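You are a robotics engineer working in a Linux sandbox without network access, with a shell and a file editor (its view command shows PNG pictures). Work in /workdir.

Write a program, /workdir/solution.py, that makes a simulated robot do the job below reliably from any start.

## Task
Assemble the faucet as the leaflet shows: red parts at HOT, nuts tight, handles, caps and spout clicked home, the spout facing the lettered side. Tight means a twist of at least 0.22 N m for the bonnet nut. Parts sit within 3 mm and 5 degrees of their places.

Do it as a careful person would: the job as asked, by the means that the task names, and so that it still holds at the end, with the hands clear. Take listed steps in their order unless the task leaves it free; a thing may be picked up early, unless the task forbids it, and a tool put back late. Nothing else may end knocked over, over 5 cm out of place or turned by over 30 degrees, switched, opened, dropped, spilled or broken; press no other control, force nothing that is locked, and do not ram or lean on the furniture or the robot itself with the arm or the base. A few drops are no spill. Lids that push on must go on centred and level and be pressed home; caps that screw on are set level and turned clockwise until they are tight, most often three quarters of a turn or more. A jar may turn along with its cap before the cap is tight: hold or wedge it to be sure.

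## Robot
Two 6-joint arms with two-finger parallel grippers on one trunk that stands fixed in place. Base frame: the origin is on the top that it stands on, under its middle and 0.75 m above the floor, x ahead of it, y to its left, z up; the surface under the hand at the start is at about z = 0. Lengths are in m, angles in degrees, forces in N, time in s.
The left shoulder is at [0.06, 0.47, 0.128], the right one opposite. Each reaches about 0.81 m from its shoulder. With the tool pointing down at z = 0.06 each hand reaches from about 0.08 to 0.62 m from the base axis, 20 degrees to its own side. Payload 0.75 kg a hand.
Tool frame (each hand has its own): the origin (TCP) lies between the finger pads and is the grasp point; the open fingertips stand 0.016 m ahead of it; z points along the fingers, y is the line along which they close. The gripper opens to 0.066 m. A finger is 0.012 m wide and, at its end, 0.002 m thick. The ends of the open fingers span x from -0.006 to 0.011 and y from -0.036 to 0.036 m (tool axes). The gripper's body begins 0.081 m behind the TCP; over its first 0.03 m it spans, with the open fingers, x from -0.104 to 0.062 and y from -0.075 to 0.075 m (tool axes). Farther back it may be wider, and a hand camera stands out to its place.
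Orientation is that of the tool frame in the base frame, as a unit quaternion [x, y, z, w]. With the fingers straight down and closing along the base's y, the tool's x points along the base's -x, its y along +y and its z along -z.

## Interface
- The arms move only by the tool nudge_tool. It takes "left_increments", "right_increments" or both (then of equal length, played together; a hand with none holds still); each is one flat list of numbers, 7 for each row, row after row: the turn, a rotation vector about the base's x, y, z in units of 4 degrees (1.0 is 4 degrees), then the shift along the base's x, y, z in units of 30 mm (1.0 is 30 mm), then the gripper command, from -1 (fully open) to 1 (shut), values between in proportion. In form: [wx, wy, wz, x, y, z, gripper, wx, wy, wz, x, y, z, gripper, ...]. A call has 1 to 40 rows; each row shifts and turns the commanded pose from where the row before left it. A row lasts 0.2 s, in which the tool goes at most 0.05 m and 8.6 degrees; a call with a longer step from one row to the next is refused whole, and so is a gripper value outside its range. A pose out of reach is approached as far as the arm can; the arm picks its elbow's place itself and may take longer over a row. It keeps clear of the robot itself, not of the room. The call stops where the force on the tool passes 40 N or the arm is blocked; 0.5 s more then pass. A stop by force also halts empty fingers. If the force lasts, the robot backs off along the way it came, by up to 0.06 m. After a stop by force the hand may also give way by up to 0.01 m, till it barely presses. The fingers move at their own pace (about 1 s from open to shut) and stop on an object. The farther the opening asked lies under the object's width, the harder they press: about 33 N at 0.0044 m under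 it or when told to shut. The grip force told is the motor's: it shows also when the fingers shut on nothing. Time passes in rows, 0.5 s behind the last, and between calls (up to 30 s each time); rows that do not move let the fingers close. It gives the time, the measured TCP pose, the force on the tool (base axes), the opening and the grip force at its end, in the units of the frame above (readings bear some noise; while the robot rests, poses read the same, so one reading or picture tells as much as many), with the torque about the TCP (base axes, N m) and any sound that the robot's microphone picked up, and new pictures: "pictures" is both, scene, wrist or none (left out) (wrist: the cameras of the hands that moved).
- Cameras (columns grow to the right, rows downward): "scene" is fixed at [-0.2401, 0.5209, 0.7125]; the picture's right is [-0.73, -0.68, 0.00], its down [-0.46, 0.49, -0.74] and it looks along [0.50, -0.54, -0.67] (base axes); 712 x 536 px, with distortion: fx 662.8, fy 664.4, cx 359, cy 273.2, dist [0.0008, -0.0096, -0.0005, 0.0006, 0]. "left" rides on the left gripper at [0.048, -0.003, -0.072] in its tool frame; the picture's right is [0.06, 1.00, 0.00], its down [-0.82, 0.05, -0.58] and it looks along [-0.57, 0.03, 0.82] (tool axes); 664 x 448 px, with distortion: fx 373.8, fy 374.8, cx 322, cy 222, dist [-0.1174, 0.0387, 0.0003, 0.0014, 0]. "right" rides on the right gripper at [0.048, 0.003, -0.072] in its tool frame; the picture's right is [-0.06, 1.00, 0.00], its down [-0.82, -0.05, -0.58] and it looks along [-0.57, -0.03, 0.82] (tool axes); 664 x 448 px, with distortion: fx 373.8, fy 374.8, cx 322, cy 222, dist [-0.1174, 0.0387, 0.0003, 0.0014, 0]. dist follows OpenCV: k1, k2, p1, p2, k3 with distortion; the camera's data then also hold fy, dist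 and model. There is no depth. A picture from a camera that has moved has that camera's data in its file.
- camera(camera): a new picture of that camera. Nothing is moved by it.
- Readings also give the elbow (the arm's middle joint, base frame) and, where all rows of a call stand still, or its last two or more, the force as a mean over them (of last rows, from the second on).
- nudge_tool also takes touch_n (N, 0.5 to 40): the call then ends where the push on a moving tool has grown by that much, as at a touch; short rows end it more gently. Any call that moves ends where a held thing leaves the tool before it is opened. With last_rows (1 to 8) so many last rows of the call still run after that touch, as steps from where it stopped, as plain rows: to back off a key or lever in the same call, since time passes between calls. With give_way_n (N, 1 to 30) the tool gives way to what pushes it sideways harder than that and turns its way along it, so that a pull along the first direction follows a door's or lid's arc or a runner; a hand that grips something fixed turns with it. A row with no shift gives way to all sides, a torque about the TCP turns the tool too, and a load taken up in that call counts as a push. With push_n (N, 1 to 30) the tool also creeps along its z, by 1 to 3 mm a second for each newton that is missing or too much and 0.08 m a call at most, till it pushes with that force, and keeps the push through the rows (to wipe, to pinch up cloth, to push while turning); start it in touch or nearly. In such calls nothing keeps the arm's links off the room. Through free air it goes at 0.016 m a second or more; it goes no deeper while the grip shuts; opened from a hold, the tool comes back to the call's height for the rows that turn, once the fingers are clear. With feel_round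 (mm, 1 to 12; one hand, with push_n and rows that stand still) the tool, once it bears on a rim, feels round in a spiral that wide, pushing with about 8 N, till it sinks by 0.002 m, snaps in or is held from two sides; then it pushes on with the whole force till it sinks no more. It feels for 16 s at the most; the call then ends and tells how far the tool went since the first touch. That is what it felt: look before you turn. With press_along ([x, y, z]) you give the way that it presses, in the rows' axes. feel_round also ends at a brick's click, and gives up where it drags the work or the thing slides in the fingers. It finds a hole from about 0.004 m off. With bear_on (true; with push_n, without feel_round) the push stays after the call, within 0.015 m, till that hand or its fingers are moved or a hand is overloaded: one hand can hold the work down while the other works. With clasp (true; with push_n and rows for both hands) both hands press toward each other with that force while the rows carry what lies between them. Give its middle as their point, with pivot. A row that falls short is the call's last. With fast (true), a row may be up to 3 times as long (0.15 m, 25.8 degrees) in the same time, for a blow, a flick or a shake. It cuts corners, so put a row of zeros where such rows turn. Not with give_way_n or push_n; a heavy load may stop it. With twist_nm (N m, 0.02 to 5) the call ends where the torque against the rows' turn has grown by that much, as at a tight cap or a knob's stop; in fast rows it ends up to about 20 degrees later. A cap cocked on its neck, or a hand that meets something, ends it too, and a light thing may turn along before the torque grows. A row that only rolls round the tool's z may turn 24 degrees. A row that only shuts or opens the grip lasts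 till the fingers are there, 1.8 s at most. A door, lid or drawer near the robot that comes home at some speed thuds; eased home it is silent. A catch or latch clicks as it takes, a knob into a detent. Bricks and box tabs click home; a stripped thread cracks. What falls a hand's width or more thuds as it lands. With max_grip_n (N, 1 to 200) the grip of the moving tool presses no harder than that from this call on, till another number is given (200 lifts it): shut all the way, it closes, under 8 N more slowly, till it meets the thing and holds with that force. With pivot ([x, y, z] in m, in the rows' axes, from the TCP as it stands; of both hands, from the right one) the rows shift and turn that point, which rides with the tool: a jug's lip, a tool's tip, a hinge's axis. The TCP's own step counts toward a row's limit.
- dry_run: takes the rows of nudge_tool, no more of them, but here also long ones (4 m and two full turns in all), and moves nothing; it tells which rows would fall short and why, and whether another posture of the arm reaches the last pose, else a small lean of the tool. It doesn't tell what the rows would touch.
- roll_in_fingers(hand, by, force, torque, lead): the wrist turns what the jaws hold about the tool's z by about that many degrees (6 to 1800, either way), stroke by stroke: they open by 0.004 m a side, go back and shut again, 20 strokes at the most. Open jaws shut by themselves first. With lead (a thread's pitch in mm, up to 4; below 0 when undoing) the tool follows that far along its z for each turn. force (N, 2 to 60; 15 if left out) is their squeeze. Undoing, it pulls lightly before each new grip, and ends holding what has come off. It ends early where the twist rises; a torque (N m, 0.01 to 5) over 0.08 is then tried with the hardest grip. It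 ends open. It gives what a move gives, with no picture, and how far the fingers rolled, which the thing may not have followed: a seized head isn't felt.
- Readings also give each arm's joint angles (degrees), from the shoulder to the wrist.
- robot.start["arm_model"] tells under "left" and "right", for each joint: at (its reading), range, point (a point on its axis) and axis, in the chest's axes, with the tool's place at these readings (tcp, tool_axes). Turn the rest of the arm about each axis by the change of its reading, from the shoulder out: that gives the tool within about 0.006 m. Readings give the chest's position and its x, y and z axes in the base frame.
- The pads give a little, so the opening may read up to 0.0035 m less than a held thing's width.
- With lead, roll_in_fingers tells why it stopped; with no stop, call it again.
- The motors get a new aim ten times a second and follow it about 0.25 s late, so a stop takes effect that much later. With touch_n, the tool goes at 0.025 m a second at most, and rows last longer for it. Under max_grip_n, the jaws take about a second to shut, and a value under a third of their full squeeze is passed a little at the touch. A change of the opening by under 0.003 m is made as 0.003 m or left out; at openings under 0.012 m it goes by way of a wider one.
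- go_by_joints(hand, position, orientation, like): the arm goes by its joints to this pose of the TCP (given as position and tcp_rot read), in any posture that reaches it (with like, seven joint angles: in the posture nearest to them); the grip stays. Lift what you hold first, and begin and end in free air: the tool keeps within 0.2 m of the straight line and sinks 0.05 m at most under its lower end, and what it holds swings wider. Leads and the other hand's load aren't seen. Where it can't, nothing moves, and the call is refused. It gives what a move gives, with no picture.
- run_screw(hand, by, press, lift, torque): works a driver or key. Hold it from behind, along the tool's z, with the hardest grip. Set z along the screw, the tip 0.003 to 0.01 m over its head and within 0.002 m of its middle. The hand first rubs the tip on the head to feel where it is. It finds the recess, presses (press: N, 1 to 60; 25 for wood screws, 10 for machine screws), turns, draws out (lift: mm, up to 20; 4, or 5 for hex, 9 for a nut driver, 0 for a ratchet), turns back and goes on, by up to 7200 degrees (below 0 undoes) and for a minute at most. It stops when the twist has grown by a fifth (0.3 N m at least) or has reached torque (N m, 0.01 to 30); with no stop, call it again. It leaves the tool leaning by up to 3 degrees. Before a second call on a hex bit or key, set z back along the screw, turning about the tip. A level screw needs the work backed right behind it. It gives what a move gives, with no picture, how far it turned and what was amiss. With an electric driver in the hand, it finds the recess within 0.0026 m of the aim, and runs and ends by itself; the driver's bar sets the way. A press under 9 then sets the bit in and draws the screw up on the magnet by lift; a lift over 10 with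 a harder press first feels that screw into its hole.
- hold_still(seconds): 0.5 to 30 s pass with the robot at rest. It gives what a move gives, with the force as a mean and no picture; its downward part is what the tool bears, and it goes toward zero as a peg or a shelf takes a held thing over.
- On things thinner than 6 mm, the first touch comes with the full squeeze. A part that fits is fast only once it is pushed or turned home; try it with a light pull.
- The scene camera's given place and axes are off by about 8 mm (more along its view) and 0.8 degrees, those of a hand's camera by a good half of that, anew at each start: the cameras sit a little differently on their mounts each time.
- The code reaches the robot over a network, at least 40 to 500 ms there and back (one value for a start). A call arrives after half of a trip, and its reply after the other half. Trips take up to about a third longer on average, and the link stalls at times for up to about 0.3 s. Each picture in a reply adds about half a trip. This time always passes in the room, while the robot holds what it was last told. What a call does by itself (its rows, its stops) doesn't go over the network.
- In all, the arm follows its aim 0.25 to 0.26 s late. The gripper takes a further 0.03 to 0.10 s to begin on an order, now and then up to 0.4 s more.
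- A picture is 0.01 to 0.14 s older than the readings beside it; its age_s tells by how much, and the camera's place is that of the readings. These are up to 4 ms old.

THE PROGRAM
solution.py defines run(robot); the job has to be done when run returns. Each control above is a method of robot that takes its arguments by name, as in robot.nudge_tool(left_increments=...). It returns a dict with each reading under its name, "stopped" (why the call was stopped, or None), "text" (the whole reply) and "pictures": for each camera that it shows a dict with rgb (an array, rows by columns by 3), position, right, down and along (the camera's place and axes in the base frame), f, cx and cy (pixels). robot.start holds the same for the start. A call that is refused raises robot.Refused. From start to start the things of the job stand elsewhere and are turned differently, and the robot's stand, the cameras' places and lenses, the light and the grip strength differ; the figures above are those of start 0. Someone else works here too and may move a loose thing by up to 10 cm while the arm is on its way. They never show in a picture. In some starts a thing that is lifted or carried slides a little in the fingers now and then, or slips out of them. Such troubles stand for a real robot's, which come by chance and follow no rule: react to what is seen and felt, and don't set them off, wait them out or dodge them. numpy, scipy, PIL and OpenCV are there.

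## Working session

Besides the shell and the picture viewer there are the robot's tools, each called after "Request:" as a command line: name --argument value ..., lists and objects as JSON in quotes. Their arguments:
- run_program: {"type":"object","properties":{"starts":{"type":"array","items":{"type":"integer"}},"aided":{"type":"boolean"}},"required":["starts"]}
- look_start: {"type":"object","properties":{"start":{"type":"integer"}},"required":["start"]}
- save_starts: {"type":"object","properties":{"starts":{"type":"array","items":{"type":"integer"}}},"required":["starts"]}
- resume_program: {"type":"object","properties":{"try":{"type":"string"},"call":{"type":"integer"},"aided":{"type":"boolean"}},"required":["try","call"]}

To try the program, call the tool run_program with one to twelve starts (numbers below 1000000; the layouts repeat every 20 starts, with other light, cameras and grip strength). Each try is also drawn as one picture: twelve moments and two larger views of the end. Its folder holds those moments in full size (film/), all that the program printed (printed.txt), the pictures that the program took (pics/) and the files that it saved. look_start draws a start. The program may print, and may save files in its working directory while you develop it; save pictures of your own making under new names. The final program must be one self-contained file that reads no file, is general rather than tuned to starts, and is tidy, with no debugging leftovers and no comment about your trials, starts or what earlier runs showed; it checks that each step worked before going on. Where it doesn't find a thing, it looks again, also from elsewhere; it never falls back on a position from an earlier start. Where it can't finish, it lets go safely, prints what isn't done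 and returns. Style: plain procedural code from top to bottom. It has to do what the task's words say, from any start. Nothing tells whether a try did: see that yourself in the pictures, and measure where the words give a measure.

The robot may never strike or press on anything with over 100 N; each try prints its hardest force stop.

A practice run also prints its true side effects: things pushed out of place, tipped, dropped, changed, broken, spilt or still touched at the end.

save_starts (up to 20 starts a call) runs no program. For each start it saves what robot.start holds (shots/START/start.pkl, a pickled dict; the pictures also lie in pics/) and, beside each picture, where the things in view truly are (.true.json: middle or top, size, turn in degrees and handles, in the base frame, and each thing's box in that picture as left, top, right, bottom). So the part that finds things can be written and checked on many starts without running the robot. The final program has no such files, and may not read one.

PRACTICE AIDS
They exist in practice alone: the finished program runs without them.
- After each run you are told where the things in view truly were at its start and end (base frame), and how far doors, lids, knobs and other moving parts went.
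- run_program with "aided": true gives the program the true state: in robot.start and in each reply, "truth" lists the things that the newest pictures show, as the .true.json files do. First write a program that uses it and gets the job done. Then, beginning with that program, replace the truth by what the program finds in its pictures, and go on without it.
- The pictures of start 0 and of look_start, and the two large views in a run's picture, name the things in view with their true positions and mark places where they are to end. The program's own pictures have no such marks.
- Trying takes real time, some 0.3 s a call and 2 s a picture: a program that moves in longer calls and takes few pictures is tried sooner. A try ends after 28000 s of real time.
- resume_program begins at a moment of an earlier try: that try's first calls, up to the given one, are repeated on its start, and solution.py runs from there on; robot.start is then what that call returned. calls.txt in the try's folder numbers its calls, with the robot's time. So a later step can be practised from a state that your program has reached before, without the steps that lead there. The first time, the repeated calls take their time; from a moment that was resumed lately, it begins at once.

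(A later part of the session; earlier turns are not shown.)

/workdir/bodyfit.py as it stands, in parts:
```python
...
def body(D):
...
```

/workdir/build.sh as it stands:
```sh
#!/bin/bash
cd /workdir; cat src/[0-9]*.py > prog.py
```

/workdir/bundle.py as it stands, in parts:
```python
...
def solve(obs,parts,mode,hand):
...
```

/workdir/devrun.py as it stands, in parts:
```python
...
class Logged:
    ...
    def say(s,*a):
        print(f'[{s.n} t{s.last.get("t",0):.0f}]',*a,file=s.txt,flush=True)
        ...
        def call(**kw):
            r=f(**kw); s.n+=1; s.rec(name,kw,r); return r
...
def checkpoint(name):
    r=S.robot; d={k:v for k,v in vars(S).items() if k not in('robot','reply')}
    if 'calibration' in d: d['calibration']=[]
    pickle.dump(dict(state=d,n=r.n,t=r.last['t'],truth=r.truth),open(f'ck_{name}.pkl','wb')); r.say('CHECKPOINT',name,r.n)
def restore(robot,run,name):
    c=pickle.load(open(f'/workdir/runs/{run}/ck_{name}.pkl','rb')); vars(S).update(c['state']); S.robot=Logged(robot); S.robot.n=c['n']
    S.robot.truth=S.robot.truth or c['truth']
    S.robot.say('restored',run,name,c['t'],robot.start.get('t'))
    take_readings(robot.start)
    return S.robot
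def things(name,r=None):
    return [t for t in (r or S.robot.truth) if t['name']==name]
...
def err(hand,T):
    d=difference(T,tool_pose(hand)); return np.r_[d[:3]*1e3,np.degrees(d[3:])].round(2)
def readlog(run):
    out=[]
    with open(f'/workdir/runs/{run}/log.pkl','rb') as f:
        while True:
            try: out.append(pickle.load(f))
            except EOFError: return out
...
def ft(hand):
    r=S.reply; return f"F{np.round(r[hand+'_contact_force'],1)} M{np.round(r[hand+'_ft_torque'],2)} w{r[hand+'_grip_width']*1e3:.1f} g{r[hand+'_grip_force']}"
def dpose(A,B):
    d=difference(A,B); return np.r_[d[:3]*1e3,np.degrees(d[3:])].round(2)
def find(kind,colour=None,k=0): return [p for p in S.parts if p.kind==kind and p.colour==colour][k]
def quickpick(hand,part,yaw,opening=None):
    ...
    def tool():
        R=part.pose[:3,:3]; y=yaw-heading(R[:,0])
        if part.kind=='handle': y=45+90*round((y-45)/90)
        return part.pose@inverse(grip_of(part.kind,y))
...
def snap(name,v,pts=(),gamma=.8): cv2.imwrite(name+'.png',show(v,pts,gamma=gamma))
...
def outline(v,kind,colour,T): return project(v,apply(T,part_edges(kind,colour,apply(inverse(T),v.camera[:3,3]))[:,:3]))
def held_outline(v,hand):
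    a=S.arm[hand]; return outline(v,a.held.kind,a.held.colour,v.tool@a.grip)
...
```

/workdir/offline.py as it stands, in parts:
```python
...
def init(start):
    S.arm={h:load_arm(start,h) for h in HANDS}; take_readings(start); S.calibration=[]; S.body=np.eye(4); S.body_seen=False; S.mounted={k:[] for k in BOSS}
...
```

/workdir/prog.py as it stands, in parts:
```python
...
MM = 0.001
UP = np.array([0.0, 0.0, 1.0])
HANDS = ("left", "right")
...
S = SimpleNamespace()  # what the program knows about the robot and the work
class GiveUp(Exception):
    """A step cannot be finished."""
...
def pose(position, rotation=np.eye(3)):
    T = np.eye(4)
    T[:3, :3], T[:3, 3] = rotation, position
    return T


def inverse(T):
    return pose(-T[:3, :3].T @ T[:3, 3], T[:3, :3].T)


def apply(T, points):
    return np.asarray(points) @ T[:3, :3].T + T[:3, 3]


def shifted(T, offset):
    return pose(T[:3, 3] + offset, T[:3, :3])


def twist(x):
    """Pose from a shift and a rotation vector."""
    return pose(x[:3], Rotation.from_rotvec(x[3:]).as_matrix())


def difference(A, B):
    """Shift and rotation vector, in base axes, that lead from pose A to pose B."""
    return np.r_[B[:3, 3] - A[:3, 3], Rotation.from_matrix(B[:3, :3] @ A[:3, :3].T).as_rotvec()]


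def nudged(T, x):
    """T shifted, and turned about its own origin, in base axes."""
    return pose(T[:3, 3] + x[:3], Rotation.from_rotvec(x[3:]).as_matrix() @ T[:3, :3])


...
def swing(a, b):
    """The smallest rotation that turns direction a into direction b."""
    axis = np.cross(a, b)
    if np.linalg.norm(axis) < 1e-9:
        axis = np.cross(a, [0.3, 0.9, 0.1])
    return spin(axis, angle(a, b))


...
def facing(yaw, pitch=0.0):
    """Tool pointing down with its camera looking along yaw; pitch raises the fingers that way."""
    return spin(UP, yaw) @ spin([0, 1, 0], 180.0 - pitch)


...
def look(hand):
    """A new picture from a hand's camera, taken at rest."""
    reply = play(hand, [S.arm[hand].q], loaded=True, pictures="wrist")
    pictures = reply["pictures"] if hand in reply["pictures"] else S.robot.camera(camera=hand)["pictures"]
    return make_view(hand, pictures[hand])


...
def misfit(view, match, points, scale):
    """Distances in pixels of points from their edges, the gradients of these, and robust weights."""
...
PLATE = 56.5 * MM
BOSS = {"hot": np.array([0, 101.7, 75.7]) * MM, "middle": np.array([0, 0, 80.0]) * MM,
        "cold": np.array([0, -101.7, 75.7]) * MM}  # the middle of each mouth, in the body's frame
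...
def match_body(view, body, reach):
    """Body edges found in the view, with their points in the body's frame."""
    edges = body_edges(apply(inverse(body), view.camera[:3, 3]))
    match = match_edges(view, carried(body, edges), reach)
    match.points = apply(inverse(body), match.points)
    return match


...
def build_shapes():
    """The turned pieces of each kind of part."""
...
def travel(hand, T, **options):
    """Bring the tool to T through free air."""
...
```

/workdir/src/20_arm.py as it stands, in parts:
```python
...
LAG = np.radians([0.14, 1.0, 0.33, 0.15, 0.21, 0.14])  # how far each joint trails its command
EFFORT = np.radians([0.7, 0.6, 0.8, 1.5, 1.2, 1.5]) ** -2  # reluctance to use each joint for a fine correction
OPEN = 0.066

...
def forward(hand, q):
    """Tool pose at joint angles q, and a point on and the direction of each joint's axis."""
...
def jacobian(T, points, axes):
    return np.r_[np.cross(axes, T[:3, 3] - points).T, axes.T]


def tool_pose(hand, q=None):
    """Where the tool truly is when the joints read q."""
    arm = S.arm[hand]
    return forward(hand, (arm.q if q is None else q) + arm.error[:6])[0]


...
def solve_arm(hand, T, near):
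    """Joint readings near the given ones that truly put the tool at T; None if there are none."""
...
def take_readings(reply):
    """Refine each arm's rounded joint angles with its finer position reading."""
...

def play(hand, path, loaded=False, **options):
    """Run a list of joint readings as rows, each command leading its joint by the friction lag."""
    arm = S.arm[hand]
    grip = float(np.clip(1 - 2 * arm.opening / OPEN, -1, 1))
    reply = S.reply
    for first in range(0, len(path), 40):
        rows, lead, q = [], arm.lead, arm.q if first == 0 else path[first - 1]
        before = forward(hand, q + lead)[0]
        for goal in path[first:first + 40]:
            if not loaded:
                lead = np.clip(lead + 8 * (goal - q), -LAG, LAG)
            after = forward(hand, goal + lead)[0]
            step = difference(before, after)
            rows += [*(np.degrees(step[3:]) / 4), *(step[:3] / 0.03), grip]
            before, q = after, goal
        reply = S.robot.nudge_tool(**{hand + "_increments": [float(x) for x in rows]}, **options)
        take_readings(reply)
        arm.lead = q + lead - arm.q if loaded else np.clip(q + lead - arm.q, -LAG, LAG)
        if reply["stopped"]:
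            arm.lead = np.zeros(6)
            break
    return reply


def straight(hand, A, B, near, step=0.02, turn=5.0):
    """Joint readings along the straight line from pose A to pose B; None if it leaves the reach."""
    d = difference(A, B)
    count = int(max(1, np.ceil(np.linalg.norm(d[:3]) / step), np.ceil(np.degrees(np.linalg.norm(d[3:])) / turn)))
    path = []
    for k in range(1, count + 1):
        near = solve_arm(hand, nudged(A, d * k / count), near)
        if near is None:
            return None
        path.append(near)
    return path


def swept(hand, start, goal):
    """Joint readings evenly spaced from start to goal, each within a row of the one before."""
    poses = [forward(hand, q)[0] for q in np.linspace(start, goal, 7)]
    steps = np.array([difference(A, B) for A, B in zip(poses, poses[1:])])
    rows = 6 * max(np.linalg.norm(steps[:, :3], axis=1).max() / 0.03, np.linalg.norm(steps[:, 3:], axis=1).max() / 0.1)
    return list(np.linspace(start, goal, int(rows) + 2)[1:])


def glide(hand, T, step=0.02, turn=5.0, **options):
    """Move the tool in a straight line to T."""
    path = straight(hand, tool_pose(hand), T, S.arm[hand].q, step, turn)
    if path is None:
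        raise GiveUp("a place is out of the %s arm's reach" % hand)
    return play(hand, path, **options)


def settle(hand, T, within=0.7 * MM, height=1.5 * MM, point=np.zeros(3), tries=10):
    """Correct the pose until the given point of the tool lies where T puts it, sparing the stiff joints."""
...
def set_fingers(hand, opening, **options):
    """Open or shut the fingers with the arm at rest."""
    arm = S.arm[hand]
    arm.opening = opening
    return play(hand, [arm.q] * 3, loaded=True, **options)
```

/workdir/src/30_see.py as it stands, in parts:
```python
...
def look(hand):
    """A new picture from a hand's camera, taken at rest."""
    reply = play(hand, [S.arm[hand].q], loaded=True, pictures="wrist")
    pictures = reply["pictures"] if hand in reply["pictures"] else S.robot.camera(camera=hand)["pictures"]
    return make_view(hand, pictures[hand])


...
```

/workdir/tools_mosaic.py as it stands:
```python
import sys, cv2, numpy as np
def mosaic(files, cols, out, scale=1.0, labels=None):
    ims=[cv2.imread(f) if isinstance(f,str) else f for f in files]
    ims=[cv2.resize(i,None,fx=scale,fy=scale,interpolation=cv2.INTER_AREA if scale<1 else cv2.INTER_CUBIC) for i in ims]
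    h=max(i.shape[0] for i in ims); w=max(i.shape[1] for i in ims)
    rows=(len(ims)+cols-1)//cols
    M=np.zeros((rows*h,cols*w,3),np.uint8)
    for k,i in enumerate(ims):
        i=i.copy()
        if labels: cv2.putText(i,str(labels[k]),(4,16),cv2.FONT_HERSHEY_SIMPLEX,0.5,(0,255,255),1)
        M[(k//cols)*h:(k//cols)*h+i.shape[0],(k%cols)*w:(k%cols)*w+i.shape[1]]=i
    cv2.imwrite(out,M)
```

Request:
resume_program --try "006_start0" --call 30 --aided true

```text
start 0: the program ran to its end; ended at 113 s after 36 calls; force stops 0; side effects: none; picture: runs/007_start0/film.png
truly, at the start (base frame, m): faucet body middle [0.26, -0.02, 0.04], turned -90.0 degrees; hot valve middle [0.354, 0.219, 0.035], turned -68.0 degrees; bell cover middle [0.415, 0.171, 0.026], turned -165.0 degrees; cold valve middle [0.185, 0.178, 0.035], turned 103.0 degrees; bell cover middle [0.158, 0.317, 0.024], turned -9.0 degrees; spout sleeve middle [0.206, -0.391, 0.02], turned -83.0 degrees; bonnet nut middle [0.279, 0.159, 0.016], turned 32.0 degrees; cross handle middle [0.268, -0.214, 0.021], turned 102.0 degrees; hot index cap middle [0.174, -0.305, 0.015], turned -168.0 degrees; bonnet nut middle [0.285, 0.235, 0.016], turned -23.0 degrees; cross handle middle [0.319, -0.381, 0.021], turned -112.0 degrees; cold index cap middle [0.15, -0.238, 0.007], turned 45.0 degrees; gooseneck spout middle [0.388, -0.277, 0.104], turned 1.0 degrees; faucet valve board middle [0.295, 0.27, 0.004], turned -90.0 degrees; faucet leaflet middle [0.565, -0.023, 0.133], turned -90.0 degrees; faucet trim board middle [0.298, -0.304, 0.015], turned -89.0 degrees
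truly, at the end (base frame, m): faucet body middle [0.26, -0.02, 0.04], turned -90.0 degrees; hot valve middle [0.26, 0.081, 0.083], turned -68.0 degrees; bell cover middle [0.415, 0.171, 0.026], turned -165.0 degrees; cold valve middle [0.185, 0.178, 0.035], turned 103.0 degrees; bell cover middle [0.158, 0.317, 0.024], turned -9.0 degrees; spout sleeve middle [0.206, -0.391, 0.02], turned -83.0 degrees; bonnet nut middle [0.279, 0.159, 0.016], turned 32.0 degrees; cross handle middle [0.268, -0.214, 0.021], turned 102.0 degrees; hot index cap middle [0.174, -0.305, 0.015], turned -168.0 degrees; bonnet nut middle [0.285, 0.235, 0.016], turned -23.0 degrees; cross handle middle [0.319, -0.381, 0.021], turned -112.0 degrees; cold index cap middle [0.15, -0.238, 0.007], turned 45.0 degrees; gooseneck spout middle [0.388, -0.277, 0.104], turned 1.0 degrees; faucet valve board middle [0.295, 0.27, 0.004], turned -90.0 degrees; faucet trim board middle [0.298, -0.304, 0.015], turned -89.0 degrees; faucet leaflet middle [0.565, -0.023, 0.133], turned -90.0 degrees
```

```bash
cd /workdir; cat > last.sh <<'EOF'
#!/bin/bash
# show dev.txt of newest run and make a mosaic of its a*.png
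d=$(ls -d runs/* | tail -1); echo $d; sed 's/  */ /g; s/\[ /[/g' $d/dev.txt | cut -c1-${1:-230} | tail -${2:-70}
python3 - <<PY
import glob
from tools_mosaic import mosaic
fs=sorted(glob.glob('$d/a*.png'))
if fs: mosaic(fs[-9:],3,'tmp/a.png',0.8,[f.split('/')[-1] for f in fs[-9:]])
PY
EOF
chmod +x last.sh; ./last.sh
```

```text
runs/007_start0
[30 t74] restored 006_start0 cal 74.5 74.5
[32 t78] pick valve 0.49 [-2.96 2.93 0.01 -0. -0.03 -0. ]
[39 t85] at 1 [-0.39 0.15 -0.44 -0.19 0.06 -0.1 ] F[0.5 -0.4 1.4] M[0.04 0.06 0.01] w35.0 g0.1
[40 t86] shut [-0.62 0.56 -1.57 -0.06 0.23 -0.03] F[-0.5 0.2 4.3] M[-0.01 -0.01 0.01] w12.5 g32.9
[42 t88] held 0.55 [0.63 -0.14 0. -0.2 0.58 0.01] F[0.2 0.1 -3.1] M[-0.02 -0.07 0.02] w12.5 g33.2
[45 t93] held 0.55372969839308 [0.03 -0.01 -0. 0.07 -0.25 -0. ]
[49 t97] hover 3 [-0.16 -0.31 -0.88 0.54 0.08 0.09] F[-0.6 1.1 -2.6] M[-0.01 0. 0. ] w12.5 g33.4
[50 t98] CHECKPOINT hover 50
[51 t99] 0 [-0.58 -0.4 -0.86] F[2.1 -3.9 -0.3] M[0.11 -0.01 0. ] w12.5 g33.0
[52 t100] 1 [-0.86 -0.08 -4.07] F[0.9 -1.7 -0.4] M[0.01 0.01 -0.03] w12.5 g33.3
[53 t101] 2 [-0.72 0.16 -6.9 ] F[0.4 -1.7 2.2] M[0.07 0.09 0.03] w12.5 g33.2
[54 t102] 3 [-0.24 0.83 -10.98] F[-0.5 -1.2 1.3] M[0.05 0.08 0. ] w12.5 g33.2
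[55 t102] 4 [-0.15 0.34 -15.31] F[-1.7 -0.1 1.9] M[0.11 0.08 0.01] w12.5 g33.2
[56 t103] 5 [-0.51 0.07 -19.33] F[-0.7 0.5 4. ] M[0.1 0.14 -0.01] w12.5 g33.5
[57 t104] 6 [-0.34 -0.42 -19.57] F[-2.4 1.8 17.1] M[0.21 0.21 -0.03] w12.5 g33.3
[58 t105] 7 [-0.35 -0.57 -19.7 ] F[-3.3 2.4 18.9] M[0.28 0.23 -0.01] w12.5 g33.1
[59 t106] 8 [-0.29 -0.73 -19.63] F[-4.5 5. 17. ] M[0.22 0.17 0.01] w12.5 g32.9
[60 t107] 9 [-0.29 -0.72 -19.71] F[-4.4 7.6 18.2] M[0.19 0.19 0. ] w12.5 g32.6
[61 t108] 10 [-0.14 -0.72 -19.64] F[-7.6 8.4 18.6] M[0.08 0.17 0.02] w12.5 g33.3
[62 t108] 11 [-0.2 -0.68 -19.69] F[-5.7 9.3 20.8] M[0.08 0.08 0.01] w12.5 g33.1
[66 t113] 0.10152686983346938 [-0.72 95.06 49.96] [{'name': 'hot valve', 'centre': [0.26, 0.081, 0.083], 'size': [0.02, 0.02, 0.054], 'yaw': -68.0, 'tilt': 0, 'foot_top_z': [0.056, 0.11]}]
[66 t113] CHECKPOINT valve 66
```

View /workdir/tmp/a.png

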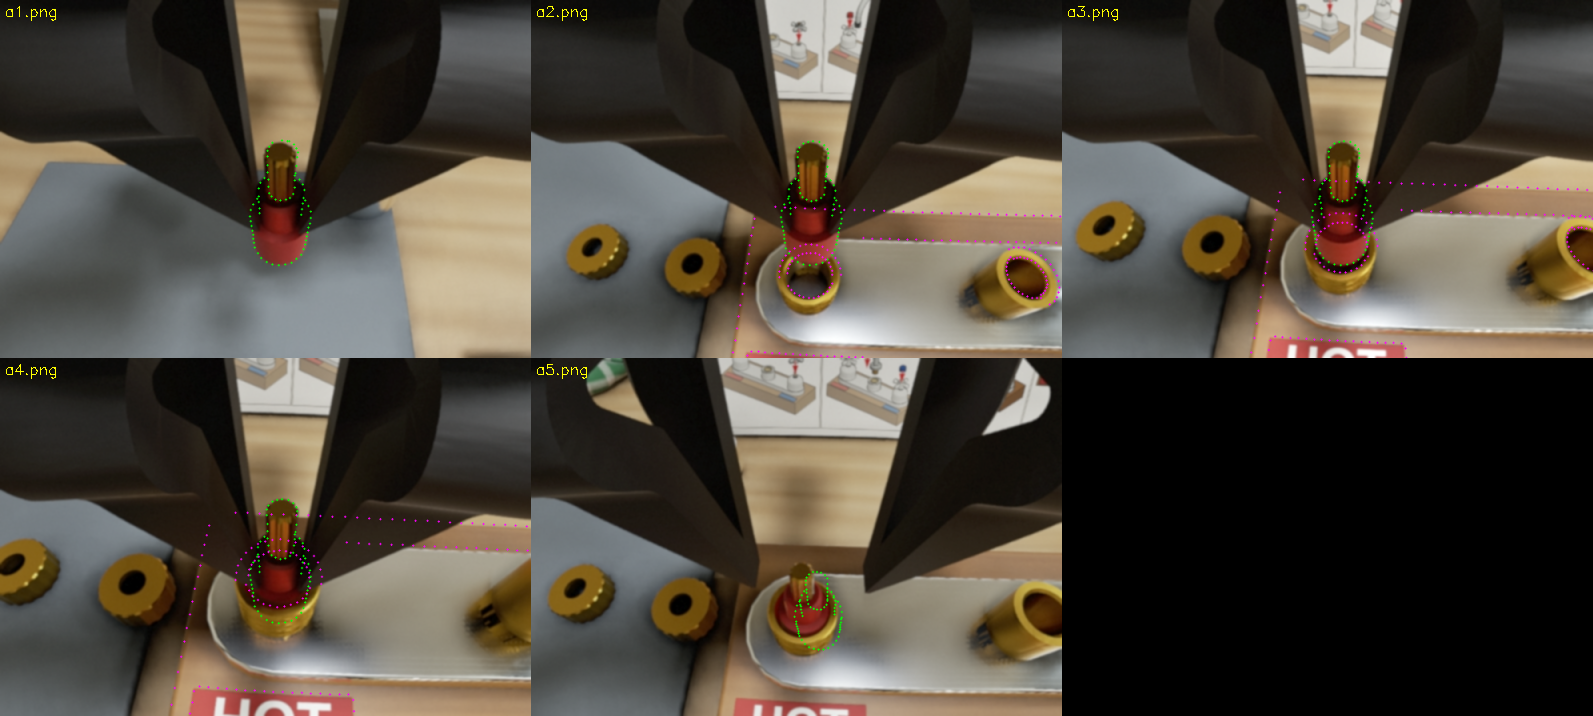

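```bash
cd /workdir; cat > stiff.py <<'EOF'
from offline import *
def table(run,first=None):
    L=readlog(run); st=pickle.load(open(f'runs/{first or run}/rec/0000.pkl','rb')); init(st); take_readings(L[0])
    cmd={h:forward(h,S.arm[h].q)[0] for h in HANDS}; qc={h:S.arm[h].q.copy() for h in HANDS}; out={h:[] for h in HANDS}
    for d in L[1:]:
        if 't' not in d: continue
        take_readings(d)
        for h in HANDS:
            rows=d['kw'].get(h+'_increments')
            if rows:
                for r in np.reshape(rows,(-1,7)):
                    cmd[h]=nudged(cmd[h],np.r_[r[3:6]*.03,np.radians(r[:3]*4)]); qc[h]=solve_arm(h,cmd[h],qc[h])
                J=jacobian(*forward(h,S.arm[h].q)); tau=-J.T@np.r_[d[h+'_contact_force'],d[h+'_ft_torque']]
                out[h].append((d['n'],qc[h],S.arm[h].q,tau))
    return out
if __name__=='__main__':
  for run,first in (('005_start0',None),('005_start11',None),('007_start0','006_start0')):
    o=table(run,first)
    for h in HANDS:
        if len(o[h])<5: continue
        n,c,q,t=[np.array(x) for x in zip(*o[h])]; dl=np.diff(c-q,axis=0); dt=np.diff(t,axis=0); ok=np.abs(np.diff(q,axis=0)).max(1)<0.05
        k=(dl[ok]*dt[ok]).sum(0)/(dl[ok]**2).sum(0); res=dt[ok]-k*dl[ok]
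        print(run,h,ok.sum(),'kp',k.round(0),'noise Nm',res.std(0)/1.41,'tau range',np.percentile(t,5,axis=0).round(1),np.percentile(t,95,axis=0).round(1))
  for a in o['left'][17:]: print(a[0],np.degrees(a[1]-a[2]),a[3])
EOF
python3 stiff.py | sed 's/  */ /g'
```

```text
005_start0 left 56 kp [ 13. 4. 106. -6. -23. 0.] noise Nm [0.16 0.31 0.38 0.08 0.31 0.02] tau range [-0.3 -0.7 -1.4 -0.2 -0.8 -0. ] [0.3 0.7 1.3 0.1 0.8 0. ]
005_start0 right 55 kp [ 41. 6. 99. 4. -28. 0.] noise Nm [0.2 0.31 0.35 0.11 0.27 0.02] tau range [-0.3 -0.8 -1.3 -0.2 -0.7 -0. ] [0.4 0.6 1.3 0.2 0.8 0. ]
005_start11 left 58 kp [ 27. -16. 106. 1. -14. 2.] noise Nm [0.25 0.47 0.59 0.11 0.58 0.02] tau range [-0.5 -0.8 -1.4 -0.2 -1. -0. ] [0.5 0.7 1.4 0.1 1.2 0. ]
005_start11 right 52 kp [11. 17. 97. 6. 2. 1.] noise Nm [0.21 0.26 0.32 0.11 0.29 0.02] tau range [-0.4 -0.7 -1.2 -0.2 -0.6 -0. ] [0.3 0.5 1.2 0.1 0.7 0. ]
007_start0 left 30 kp [ 25. 38. 107. 25. 65. 1.] noise Nm [0.3 0.77 0.56 0.13 0.35 0.02] tau range [-0.9 -1. -1.2 -0.4 -2.2 -0. ] [0.3 8.1 3.8 0.1 0.4 0. ]
48 [-0.41 0.19 -1.53 0.7 0.67 -1.04] [ 0.03 -0.66 -0.95 -0.08 -0.33 -0.02]
49 [-0.41 -0.56 -1.51 0.92 0.32 -1.11] [-0.01 -1.15 -1.09 -0.03 -0.24 -0. ]
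50 [-0.41 -0.54 -1.46 0.92 0.3 -1.11] [ 0.08 -0.89 -1.04 0.03 -0.3 -0.03]
51 [-0.53 -0.72 -0.91 1.02 0.45 -0.95] [ 0.03 -0.16 1.06 0.09 0.79 0. ]
52 [-0.57 -0.01 -0.97 0.89 0.42 -0.84] [-0.02 -0.15 0.42 0.01 0.37 0.03]
53 [-0.62 1.38 -1. 0.69 0.45 -0.92] [-0.16 0.9 1.02 -0.12 0.24 -0.03]
54 [-0.58 1.25 -0.82 0.65 0.2 -1.1 ] [-0.44 0.51 0.54 -0.23 0.09 0. ]
55 [-0.3 1.21 -0.81 0.57 0.19 -0.83] [-0.67 0.68 0.21 -0.31 -0.26 -0.01]
56 [-0.32 1.19 -0.73 0.51 0.1 -0.8 ] [-0.18 1.58 0.76 -0.13 -0.3 0.01]
57 [-0.54 1.49 -0.39 0.48 -0.35 -0.79] [-0.6 7.17 3.8 -0.24 -0.78 0.04]
58 [-0.62 1.94 -0.5 0.42 -0.25 -0.79] [-0.82 7.85 3.98 -0.33 -1.01 0.02]
59 [-0.66 2.42 -1.19 0.34 0.23 -0.76] [-0.74 7. 2.67 -0.31 -1.51 -0. ]
60 [-0.69 2.9 -1.35 0.26 0.42 -0.84] [-0.18 7.47 2.35 -0.1 -1.94 0. ]
61 [-0.79 3.35 -1.43 0.31 0.52 -1.21] [-1.25 7.68 1.93 -0.6 -2.26 -0.02]
62 [-0.86 3.76 -1.47 0.56 0.56 -1.33] [-0.34 8.69 2.61 -0.12 -2.21 -0.01]
63 [-0.85 3.76 -1.47 0.55 0.56 -1.26] [-0.85 8.71 2.47 -0.33 -2.37 -0.03]
64 [-1.02 3.43 -1.03 -0.06 1.42 -1.15] [-2.02 7.6 5.49 -0.83 0.37 -0.08]
65 [-0.66 -0.79 -1.98 0.7 1.18 -0.92] [ 0.39 -0.54 -0.43 0.17 0.04 0.01]
66 [-0.65 -0.76 -1.81 0.71 0.95 -0.91] [-0.16 -0.69 -0.53 -0.07 -0. -0. ]
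```

```bash
cd /workdir; cat > solution.py <<'EOF'
import sys; sys.path.insert(0,'/workdir')
from devrun import *
def run(robot):
    r=restore(robot,'007_start0','valve'); S.shapes=build_shapes(); say=r.say
    hand='left'; arm=S.arm[hand]
    def raw(dq=None,dx=None,n=1,**kw):
        if dq is not None: d=difference(forward(hand,arm.q)[0],forward(hand,arm.q+dq)[0])
        else: d=np.r_[dx,0,0,0]
        d=d/n; rows=[*(np.degrees(d[3:])/4),*(d[:3]/.03),1.0]*n
        take_readings(r.nudge_tool(left_increments=[float(x) for x in rows],**kw))
    def rep(tag,T):
        J=jacobian(*forward(hand,arm.q)); tau=-J.T@np.r_[S.reply[hand+'_contact_force'],S.reply[hand+'_ft_torque']]
        say(tag,err(hand,T),ft(hand).split(' w')[0],'tau',tau.round(1),'dq',np.degrees(arm.q-q0).round(2))
    def vis():
        v=look(hand); B=pose(S.body[:3,3],S.body[:3,:3]); m=match_body(v,B,6); 
        for reach in (8,5,3):
            m=match_body(v,B,reach)
            for _ in range(3):
                pts=apply(B,m.points); rr,g,w=misfit(v,m,pts,1); J=np.c_[g,np.cross(pts-v.tool[:3,3],g)]; st=-np.linalg.solve(J.T*w@J+np.diag([1e4]*3+[1e3]*3),J.T*w@rr)
                B=pose(v.tool[:3,3])@twist(st)@pose(-v.tool[:3,3])@B
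        p=apply(inverse(B),v.tool[:3,3])-apply(inverse(S.body),v.tool[:3,3]); say('    true-read',p*1e3,-dpose(S.body,B)[3:],len(m.points))
    arm.opening=0
    T=pose(apply(S.body,[0.005,0.05,PLATE+0.0164]),facing(0))
    glide(hand,shifted(T,0.08*UP)); glide(hand,shifted(T,0.008*UP)); settle(hand,shifted(T,0.008*UP)); q0=arm.q.copy(); rep('start',T); vis()
    raw(dx=[0,0,-0.02],n=10,touch_n=4); rep('touch',T); say(S.reply['text'][:300]); q0=arm.q.copy()
    raw(dx=[0,0,0],n=15,push_n=20); rep('push20',T); say(S.reply['text'][:300]); vis(); rep('after',T)
    raw(dx=[0,0,0],n=15,push_n=30,bear_on=True); rep('push30',T);  vis(); rep('after',T)
    for k in range(4): raw(dx=[0,0,0.004]); rep('back4',T)
    arm.lead*=0
    glide(hand,shifted(T,0.02*UP)); settle(hand,shifted(T,0.004*UP)); glide(hand,shifted(T,-0.001*UP),0.002); q0=arm.q.copy(); rep('touch2',T)
    K=np.array([43,115,200,10,37,10.])
    J=jacobian(*forward(hand,arm.q)); dq=(J.T@[0,0,-10,0,0,0])/K; say('dq per 10N',np.degrees(dq))
    for k in range(3): raw(dq=dq,n=3); rep('+10',T)
    vis()
    for k in range(3): raw(dq=-dq,n=3); rep('-10',T)
    raw(dq=dq*2,n=3); rep('+20',T)
    for j,a in ((0,1.5),(2,1.0),(3,3.0),(4,2.0)):
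        e=np.zeros(6); e[j]=np.radians(a)
        raw(dq=e); rep(f'j{j}+{a}',T); raw(dq=-2*e); rep(f'j{j}-{a}',T); raw(dq=e)
    raw(dq=-dq*2,n=3); rep('-20',T)
    glide(hand,shifted(T,0.06*UP))
EOF
```

```text
(no output)
```

Request:
resume_program --try "007_start0" --call 66

```text
start 0: the program ran to its end; ended at 165 s after 46 calls; force stops 1, the hardest at 48 N; side effects: none; picture: runs/008_start0/film.png
truly, at the start (base frame, m): faucet body middle [0.26, -0.02, 0.04], turned -90.0 degrees; hot valve middle [0.354, 0.219, 0.035], turned -68.0 degrees; bell cover middle [0.415, 0.171, 0.026], turned -165.0 degrees; cold valve middle [0.185, 0.178, 0.035], turned 103.0 degrees; bell cover middle [0.158, 0.317, 0.024], turned -9.0 degrees; spout sleeve middle [0.206, -0.391, 0.02], turned -83.0 degrees; bonnet nut middle [0.279, 0.159, 0.016], turned 32.0 degrees; cross handle middle [0.268, -0.214, 0.021], turned 102.0 degrees; hot index cap middle [0.174, -0.305, 0.015], turned -168.0 degrees; bonnet nut middle [0.285, 0.235, 0.016], turned -23.0 degrees; cross handle middle [0.319, -0.381, 0.021], turned -112.0 degrees; cold index cap middle [0.15, -0.238, 0.007], turned 45.0 degrees; gooseneck spout middle [0.388, -0.277, 0.104], turned 1.0 degrees; faucet valve board middle [0.295, 0.27, 0.004], turned -90.0 degrees; faucet leaflet middle [0.565, -0.023, 0.133], turned -90.0 degrees; faucet trim board middle [0.298, -0.304, 0.015], turned -89.0 degrees
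truly, at the end (base frame, m): faucet body middle [0.26, -0.02, 0.04], turned -90.0 degrees; hot valve middle [0.26, 0.081, 0.083], turned -68.0 degrees; bell cover middle [0.415, 0.171, 0.026], turned -165.0 degrees; cold valve middle [0.185, 0.178, 0.035], turned 103.0 degrees; bell cover middle [0.158, 0.317, 0.024], turned -9.0 degrees; spout sleeve middle [0.206, -0.391, 0.02], turned -83.0 degrees; bonnet nut middle [0.279, 0.159, 0.016], turned 32.0 degrees; cross handle middle [0.268, -0.214, 0.021], turned 102.0 degrees; hot index cap middle [0.174, -0.305, 0.015], turned -168.0 degrees; bonnet nut middle [0.285, 0.235, 0.016], turned -23.0 degrees; cross handle middle [0.319, -0.381, 0.021], turned -112.0 degrees; cold index cap middle [0.15, -0.238, 0.007], turned 45.0 degrees; gooseneck spout middle [0.388, -0.277, 0.104], turned 1.0 degrees; faucet valve board middle [0.295, 0.27, 0.004], turned -90.0 degrees; faucet trim board middle [0.298, -0.304, 0.015], turned -89.0 degrees; faucet leaflet middle [0.565, -0.023, 0.133], turned -90.0 degrees
```

```bash
cd /workdir; ./last.sh 330; head -3 runs/007_start0/calls.txt; tail -2 runs/007_start0/calls.txt
```

```text
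runs/008_start0
[66 t113] restored 007_start0 valve 113.1 113.1
[69 t117] start [-0.48 -0.11 7.12 0.11 0.12 -0.35] F[0.7 -0.1 0.9] M[-0.03 -0.03 0. ] tau [0.3 0.5 0.4 0.1 0.1 -0. ] dq [0. 0. 0. 0. 0. 0.]
[70 t118] true-read [-0.16 -0.88 0.25] [0.11 -0.39 0.23] 102
[71 t120] >> nudge_tool stopped in row 6 (left hand): the force on the tool changed by as much as was asked; the commanded pose now lies on the row's line, as far along as the tool got ["left joints allow a turn about the tool's z of: [240.0, -110.0]", "stopped in row 6 (left hand): the force on the tool changed by as much as wa
[71 t120] touch [-0.81 0.5 -0.24 0.04 0. -0.31] F[0.3 -1.2 0.8] M[-0.09 -0.06 0.02] tau [-0.1 0.6 0.7 -0. 0.4 -0. ] dq [0.04 0.21 1.1 -0.08 -1.42 0.1 ]
[71 t120] t: 119.7
left_position: [0.2637, 0.0272, 0.0717]
left_tcp_rot: [0.015, 1.0, 0.004, 0.015]
left_contact_force: [0.3, -1.2, 0.8]
left_ft_torque: [-0.09, -0.06, 0.02]
left_grip_width: 0.0
left_grip_force: 25.4
left_joint angles: [66.0, 29.6, 0.0, 77.5, -1.8, 72.7, 64.7]
left_elbow: [0.141, 0.2869, 0.36
[72 t123] push20 [-1.28 1.77 -0.45 -0.36 -0.23 -0.25] F[-2.3 6. 19.7] M[0.22 0.27 -0.07] tau [0.1 8.9 3.5 0. -1.5 0.1] dq [0. -0.56 1. -0.04 -0.89 0.07]
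[72 t123] t: 123.3
left_position: [0.2633, 0.0284, 0.0715]
left_tcp_rot: [0.015, 1.0, 0.001, 0.017]
left_contact_force: [-2.3, 6.0, 19.7]
left_mean force: [-2.65, 5.46, 18.38]
left_ft_torque: [0.22, 0.27, -0.07]
left_grip_width: 0.0
left_grip_force: 25.8
left_joint angles: [66.0, 29.0, 0.0, 78.5, -1.8, 71.8, 
[73 t124] true-read [-0.1 -0.58 0.26] [-0.22 -0.09 0.03] 88
[73 t124] after [-1.28 1.77 -0.45 -0.36 -0.23 -0.25] F[-2.6 6.4 19.1] M[0.24 0.26 -0.06] tau [0.1 8.6 3.2 0. -1.7 0.1] dq [0. -0.56 1. -0.04 -0.89 0.07]
[74 t128] push30 [-1.35 1.8 -0.41 -0.86 -0.43 -0.34] F[-5.6 13.2 31.3] M[0.37 0.44 -0.11] tau [0.1 13.9 4.4 -0. -3.2 0.1] dq [-0.01 -0.94 1.63 0.01 -1.69 -0.04]
[75 t129] true-read [-0.03 -0.59 0.22] [-0.25 0.03 0. ] 87
[75 t129] after [-1.39 1.89 -0.44 -0.87 -0.43 -0.34] F[-5.8 12.9 31.3] M[0.38 0.46 -0.08] tau [-0. 13.9 4.4 -0.1 -3.2 0.1] dq [-0.01 -0.96 1.67 0.01 -1.72 -0.04]
[76 t130] back4 [-1.37 1.84 -0.4 -0.91 -0.45 -0.33] F[-7.2 14.2 21.8] M[0.13 0.25 -0.07] tau [-0.4 9.5 1.5 -0.2 -3.3 0.1] dq [-0.01 -0.98 1.7 0.01 -1.77 -0.04]
[77 t131] back4 [-1.25 1.79 -0.38 -0.78 -0.41 -0.34] F[-5.3 11.4 17.3] M[0.05 0.19 -0.06] tau [-0.1 7.6 1.2 -0.1 -2.6 0.1] dq [-0.01 -0.88 1.52 -0.01 -1.57 -0.04]
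[78 t131] back4 [-1.31 1.8 -0.46 -0.6 -0.31 -0.34] F[-3.8 8.6 14.1] M[0.02 0.13 0. ] tau [0.1 6.3 1.3 -0. -1.9 -0. ] dq [-0.01 -0.74 1.3 -0.01 -1.28 -0.04]
[79 t132] back4 [-1.28 1.77 -0.45 -0.35 -0.23 -0.36] F[-3.3 5.9 9.3] M[-0.05 0.05 -0.04] tau [-0.3 4.2 0.8 -0.1 -1.3 0. ] dq [0. -0.56 1. -0.04 -0.89 -0.03]
[90 t142] touch2 [-0.45 0.05 -0.15 -0.15 0.11 0.03] F[1.4 -4.4 -0.3] M[0.1 0. -0.01] tau [-0.3 0. 1.1 -0.1 0.8 0. ] dq [0. 0. 0. 0. 0. 0.]
[90 t142] dq per 10N [0. 2.43 0.83 0.3 0.02 -0. ]
[91 t144] +10 [-0.58 0.02 -0.18 -0.52 0.11 0.04] F[2.9 -5.2 9.6] M[-0.03 -0.07 0.01] tau [0.2 5.1 4.5 0.2 1.3 -0. ] dq [-0.05 -0.23 0.39 0.17 -0.49 -0.1 ]
[92 t145] +10 [-0.48 -0.05 -0.29 -0.59 0.15 0.07] F[3.5 -5.9 33.5] M[0.05 -0.02 -0.05] tau [0.3 16.7 11.6 0.4 1.4 0.1] dq [-0.08 -0.23 0.42 0.24 -0.57 -0.12]
[93 t146] >> nudge_tool stopped in row 3 (left hand): the force on the tool passed its limit at 48 N (the readings are from after the stop); the commanded pose is now the measured one ["left joints allow a turn about the tool's z of: [240.0, -110.0]", 'stops so far: 1, the hardest at 48 N', 'stopped in row 3 (left hand): the for
[93 t146] +10 [-0.76 -0.95 -0.23 -0.91 0.3 0.03] F[0. -0.4 0.5] M[0. 0.04 -0.01] tau [-0.1 0.2 0.2 -0.1 0.1 0. ] dq [-0.12 -0.25 0.45 0.53 -0.8 -0.29]
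[94 t147] true-read [-0.05 -0.54 0.29] [-0.04 -0.22 0.12] 92
[95 t148] -10 [2.44 -3.32 9.49 -1.68 -0.63 -0.06] F[0.8 -1.7 -0.6] M[0.03 0. 0.02] tau [0. -0.2 0.3 0. 0.3 -0. ] dq [-0.13 -0.87 -0.44 0. -0.39 -0.23]
[96 t149] -10 [4.66 -6.42 33.55 -4.28 -2.13 -0.12] F[-0.2 0.4 -2. ] M[0.05 0.07 0. ] tau [-0. -1.1 -0.8 -0.1 -0.2 -0. ] dq [-0.12 -3.37 -0.91 -0.23 -0.41 -0.21]
[97 t151] -10 [8.46 -12.88 59.13 -7.29 -3.75 -0.16] F[0.1 -0.3 -1.5] M[-0.08 -0.01 0.03] tau [0. -0.7 -0.3 -0. 0.1 -0. ] dq [-0.13 -5.21 -2.64 -0.38 -0.25 -0.23]
[98 t152] +20 [5.21 -7.22 34.53 -4.46 -2.29 -0.08] F[1.3 -1.1 0.8] M[0.03 -0.02 -0.01] tau [0.3 0.4 0.6 0.2 0.3 0. ] dq [-0.11 -3.39 -1.06 -0.3 -0.47 -0.14]
[99 t153] j0+1.5 [-6.05 -11.2 32.74 -4.35 -1.78 -1.33] F[0.4 -1.1 1.3] M[0.02 0. -0.01] tau [-0. 0.7 0.7 0. 0.2 0. ] dq [1.12 -3.32 -0.84 0.07 -0.44 -0.25]
[100 t154] j0-1.5 [13.65 -1.46 31.87 -4.16 -1.96 1.26] F[-0.5 1.8 -0.3] M[-0.15 0.03 0.02] tau [0.2 -0.1 -0.5 -0. -0.2 -0. ] dq [-1.37 -3.27 -0.76 -0.07 -0.48 -0.12]
[102 t155] j2+1.0 [3.64 -2.51 26.34 -3.38 -1.46 0.07] F[0.2 -2. 1.5] M[0.06 0.07 0.05] tau [-0.3 0.7 0.9 -0.2 0.3 -0.1] dq [-0.3 -3.08 -0.03 -0. -0.48 -0.26]
[103 t156] j2-1.0 [4.31 -6.21 29.68 -4.13 -1.77 0.12] F[-1.1 3.5 -0.3] M[0.11 0.05 -0.01] tau [0.2 -0.4 -1.2 0.1 -0.9 0. ] dq [-0.2 -3.07 -0.66 0.04 -0.67 -0.12]
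[105 t158] j3+3.0 [-4.65 -10.27 29.5 -5.08 0.52 0.62] F[0.5 -1.2 0.9] M[0.11 0.04 0.04] tau [0. 0.4 0.5 -0. 0.2 -0. ] dq [-0.05 -3.01 -0.68 2.6 -0.57 -0.15]
[106 t159] j3-3.0 [11.12 -2.46 29.1 -2.81 -4.07 -0.78] F[0.4 1.8 -0.4] M[-0.07 0.04 -0.01] tau [0.6 -0.2 -0.5 0.1 -0.3 0. ] dq [-0.04 -3. -0.64 -2.71 -0.57 -0.12]
[108 t160] j4+2.0 [0.87 -1.65 28.38 -2.65 -1.1 -0.18] F[0.2 -1.4 0.4] M[-0.07 -0.1 -0.01] tau [-0.2 0.3 0.6 -0. 0.4 0. ] dq [-0.05 -3.01 -0.58 -0. 0.82 -0.26]
[109 t161] j4-2.0 [5.21 -10.7 29.12 -5.26 -2.33 -0.15] F[0.2 0.6 0.6] M[0.09 0. 0.02] tau [0.2 0.2 -0. 0.1 -0.2 -0. ] dq [-0.06 -3.01 -0.57 0.02 -2.07 -0.25]
[111 t164] -20 [7.61 -11.08 60.91 -7.33 -4.01 -0.28] F[-0.2 0.7 -1.8] M[-0.02 -0.01 0.01] tau [0.1 -0.9 -0.7 0. -0.2 -0. ] dq [-0.05 -5.79 -2.06 -0.61 -0.41 -0.22]
1 1.8 s nudge_tool
2 4.2 s nudge_tool
3 5.1 s nudge_tool
65 112.2 s nudge_tool
66 113.1 s nudge_tool
```

```bash
cd /workdir
python3 - <<'EOF'
s=open('src/20_arm.py').read()
a=s.index('def play'); b=s.index('def straight')
s=s[:a]+'''def grip_value(hand):
    return float(np.clip(1 - 2 * S.arm[hand].opening / OPEN, -1, 1))


def send(hand, commands, **options):
    """Run joint commands as rows; the arm's lead keeps account of how far its command lies ahead of it."""
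    arm = S.arm[hand]
    command = arm.q + arm.lead
    for first in range(0, len(commands), 40):
        rows = []
        for goal in commands[first:first + 40]:
            step = difference(forward(hand, command)[0], forward(hand, goal)[0])
            rows += [*(np.degrees(step[3:]) / 4), *(step[:3] / 0.03), grip_value(hand)]
            command = goal
        reply = S.robot.nudge_tool(**{hand + "_increments": [float(x) for x in rows]}, **options)
        take_readings(reply)
        arm.lead = np.zeros(6) if reply["stopped"] else command - arm.q
        if reply["stopped"]:
            break
    return reply


def play(hand, path, contact=False, **options):
    """Follow a path of joint readings, each command leading its joint by the friction lag."""
    arm = S.arm[hand]
    q, lead, commands = arm.q, np.clip(arm.lead, -LAG, LAG), []
    if np.abs(arm.lead - lead).max() > np.radians(0.5):
        commands = swept(hand, q + arm.lead, q + lead)
    for goal in path:
        lead = np.clip(lead + 8 * (goal - q), -LAG, LAG)
        commands.append(goal + lead)
        q = goal
    reply = send(hand, commands, **options)
    if not contact:
        arm.lead = np.clip(arm.lead, -LAG, LAG)
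    return reply


def stay(hand, rows=1, **options):
    """Keep the arm's command as it is."""
    arm = S.arm[hand]
    return send(hand, [arm.q + arm.lead] * rows, **options)


def push(hand, T, force, rows=6, **options):
    """Aim at pose T while pressing with this force (base axes); gives the force that is felt."""
    arm = S.arm[hand]
    goal = solve_arm(hand, T, arm.q)
    if goal is None:
        raise GiveUp("a place is out of the %s arm's reach" % hand)
    torque = jacobian(*forward(hand, goal + arm.error[:6]))[:3].T @ force
    command = goal + torque / STIFFNESS + np.clip(2 * torque / STIFFNESS, -LAG, LAG)
    send(hand, list(np.linspace(arm.q + arm.lead, command, rows + 1)[1:]), **options)
    return felt(hand)


def felt(hand):
    return np.array(S.reply.get(hand + "_mean force", S.reply[hand + "_contact_force"]))


def relax(hand):
    """Take the load off the arm where it stands."""
    arm = S.arm[hand]
    return send(hand, swept(hand, arm.q + arm.lead, arm.q))


'''+s[b:]
s=s.replace("return play(hand, [arm.q] * 3, loaded=True, **options)","return stay(hand, 3, **options)")
s=s.replace("OPEN = 0.066","STIFFNESS = np.array([43.0, 265.0, 227.0, 10.4, 37.0, 10.4])  # N m per radian\nOPEN = 0.066")
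open('src/20_arm.py','w').write(s)
s=open('src/30_see.py').read()
s=s.replace('reply = play(hand, [S.arm[hand].q], loaded=True, pictures="wrist")','reply = stay(hand, pictures="wrist")')
open('src/30_see.py','w').write(s)
EOF
./build.sh
cat >> devrun.py <<'EOF'
def upright_tool(hand,point):
    """tool pose putting held part's foot at point, upright, same yaw"""
    R=(tool_pose(hand)@S.arm[hand].grip)[:3,:3]; return pose(point,swing(R[:,2],UP)@R)@inverse(S.arm[hand].grip)
def foot(hand,boss): return ((apply(inverse(S.body)@tool_pose(hand),S.arm[hand].grip[:3,3])-BOSS[boss]*[1,1,0])*1e3).round(1)
def over(hand,boss,z): return upright_tool(hand,apply(S.body,BOSS[boss]*[1,1,0]+z*MM*UP))
def release(hand,extra=0.016,lift=0.05):
    arm=S.arm[hand]; part=arm.held; part.pose=tool_pose(hand)@arm.grip
    relax(hand); set_fingers(hand,min(OPEN,arm.width+extra)); arm.held=None; part.hand=None
    glide(hand,shifted(tool_pose(hand),lift*UP))
def brief(name): return [(t['centre'],t.get('yaw'),t.get('tilt'),t.get('foot_top_z')) for t in things(name)]
def lower(hand,boss,z0,z1,step=2,fmax=12):
    for z in np.arange(z0,z1-.1,-step):
        glide(hand,over(hand,boss,z),0.003,contact=True); S.robot.say('  z',z,foot(hand,boss),ft(hand))
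        if S.reply['stopped'] or felt(hand)[2]>fmax: break
EOF
cat > solution.py <<'EOF'
import sys; sys.path.insert(0,'/workdir')
from devrun import *
def run(robot):
    r=restore(robot,'007_start0','valve'); S.shapes=build_shapes(); say=r.say
    hand='left'; arm=S.arm[hand]
    p=find('valve','red'); p.pose=S.body@pose(BOSS['hot']*[1,1,0]+0.056*UP)
    part=find('nut',None,1); quickpick(hand,part,0)
    v=look(hand); snap('a1',v,[held_outline(v,hand)])
    travel(hand,over(hand,'hot',135)); v=look(hand); snap('a2',v,[held_outline(v,hand),outline(v,'valve','red',p.pose)])
    glide(hand,over(hand,'hot',90),0.008); settle(hand,over(hand,'hot',88),0.5*MM,1.5*MM,arm.grip[:3,3]); say(foot(hand,'hot'))
    lower(hand,'hot',84,56)
    relax(hand); say(foot(hand,'hot'),ft(hand)); v=look(hand); snap('a3',v,[held_outline(v,hand)]); say(brief('bonnet nut'),brief('hot valve')); checkpoint('nutset')
    for k in range(8):
        rep=r.roll_in_fingers(hand=hand,by=120,force=20,torque=0.3,lead=2); take_readings(rep); arm.lead*=0; arm.opening=arm.width
        say(foot(hand,'hot'),ft(hand),[l for l in rep['text'].split('\n') if not l.startswith(('left_','right_','chest','t:','left joints'))])
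        v=look(hand); say(brief('bonnet nut'),brief('hot valve'),brief('faucet body'))
        if rep['stopped']: break
    snap('a4',v)
EOF
```

```text
(no output)
```

Request:
resume_program --try "007_start0" --call 66 --aided true

```text
start 0: the program ran to its end; ended at 286 s after 52 calls; force stops 0; side effects: none; picture: runs/009_start0/film.png
truly, at the start (base frame, m): faucet body middle [0.26, -0.02, 0.04], turned -90.0 degrees; hot valve middle [0.354, 0.219, 0.035], turned -68.0 degrees; bell cover middle [0.415, 0.171, 0.026], turned -165.0 degrees; cold valve middle [0.185, 0.178, 0.035], turned 103.0 degrees; bell cover middle [0.158, 0.317, 0.024], turned -9.0 degrees; spout sleeve middle [0.206, -0.391, 0.02], turned -83.0 degrees; bonnet nut middle [0.279, 0.159, 0.016], turned 32.0 degrees; cross handle middle [0.268, -0.214, 0.021], turned 102.0 degrees; hot index cap middle [0.174, -0.305, 0.015], turned -168.0 degrees; bonnet nut middle [0.285, 0.235, 0.016], turned -23.0 degrees; cross handle middle [0.319, -0.381, 0.021], turned -112.0 degrees; cold index cap middle [0.15, -0.238, 0.007], turned 45.0 degrees; gooseneck spout middle [0.388, -0.277, 0.104], turned 1.0 degrees; faucet valve board middle [0.295, 0.27, 0.004], turned -90.0 degrees; faucet leaflet middle [0.565, -0.023, 0.133], turned -90.0 degrees; faucet trim board middle [0.298, -0.304, 0.015], turned -89.0 degrees
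truly, at the end (base frame, m): faucet body middle [0.26, -0.02, 0.04], turned -90.0 degrees; hot valve middle [0.261, 0.081, 0.083], turned -68.0 degrees; bell cover middle [0.415, 0.171, 0.026], turned -165.0 degrees; cold valve middle [0.185, 0.178, 0.035], turned 103.0 degrees; bell cover middle [0.158, 0.317, 0.024], turned -9.0 degrees; spout sleeve middle [0.206, -0.391, 0.02], turned -83.0 degrees; bonnet nut middle [0.279, 0.159, 0.016], turned 32.0 degrees; cross handle middle [0.268, -0.214, 0.021], turned 102.0 degrees; hot index cap middle [0.174, -0.305, 0.015], turned -168.0 degrees; bonnet nut middle [0.261, 0.082, 0.074], turned 115.0 degrees; cross handle middle [0.319, -0.381, 0.021], turned -112.0 degrees; cold index cap middle [0.15, -0.238, 0.007], turned 45.0 degrees; gooseneck spout middle [0.388, -0.277, 0.104], turned 1.0 degrees; faucet valve board middle [0.295, 0.27, 0.004], turned -90.0 degrees; faucet trim board middle [0.298, -0.304, 0.015], turned -89.0 degrees; faucet leaflet middle [0.565, -0.023, 0.133], turned -90.0 degrees
```

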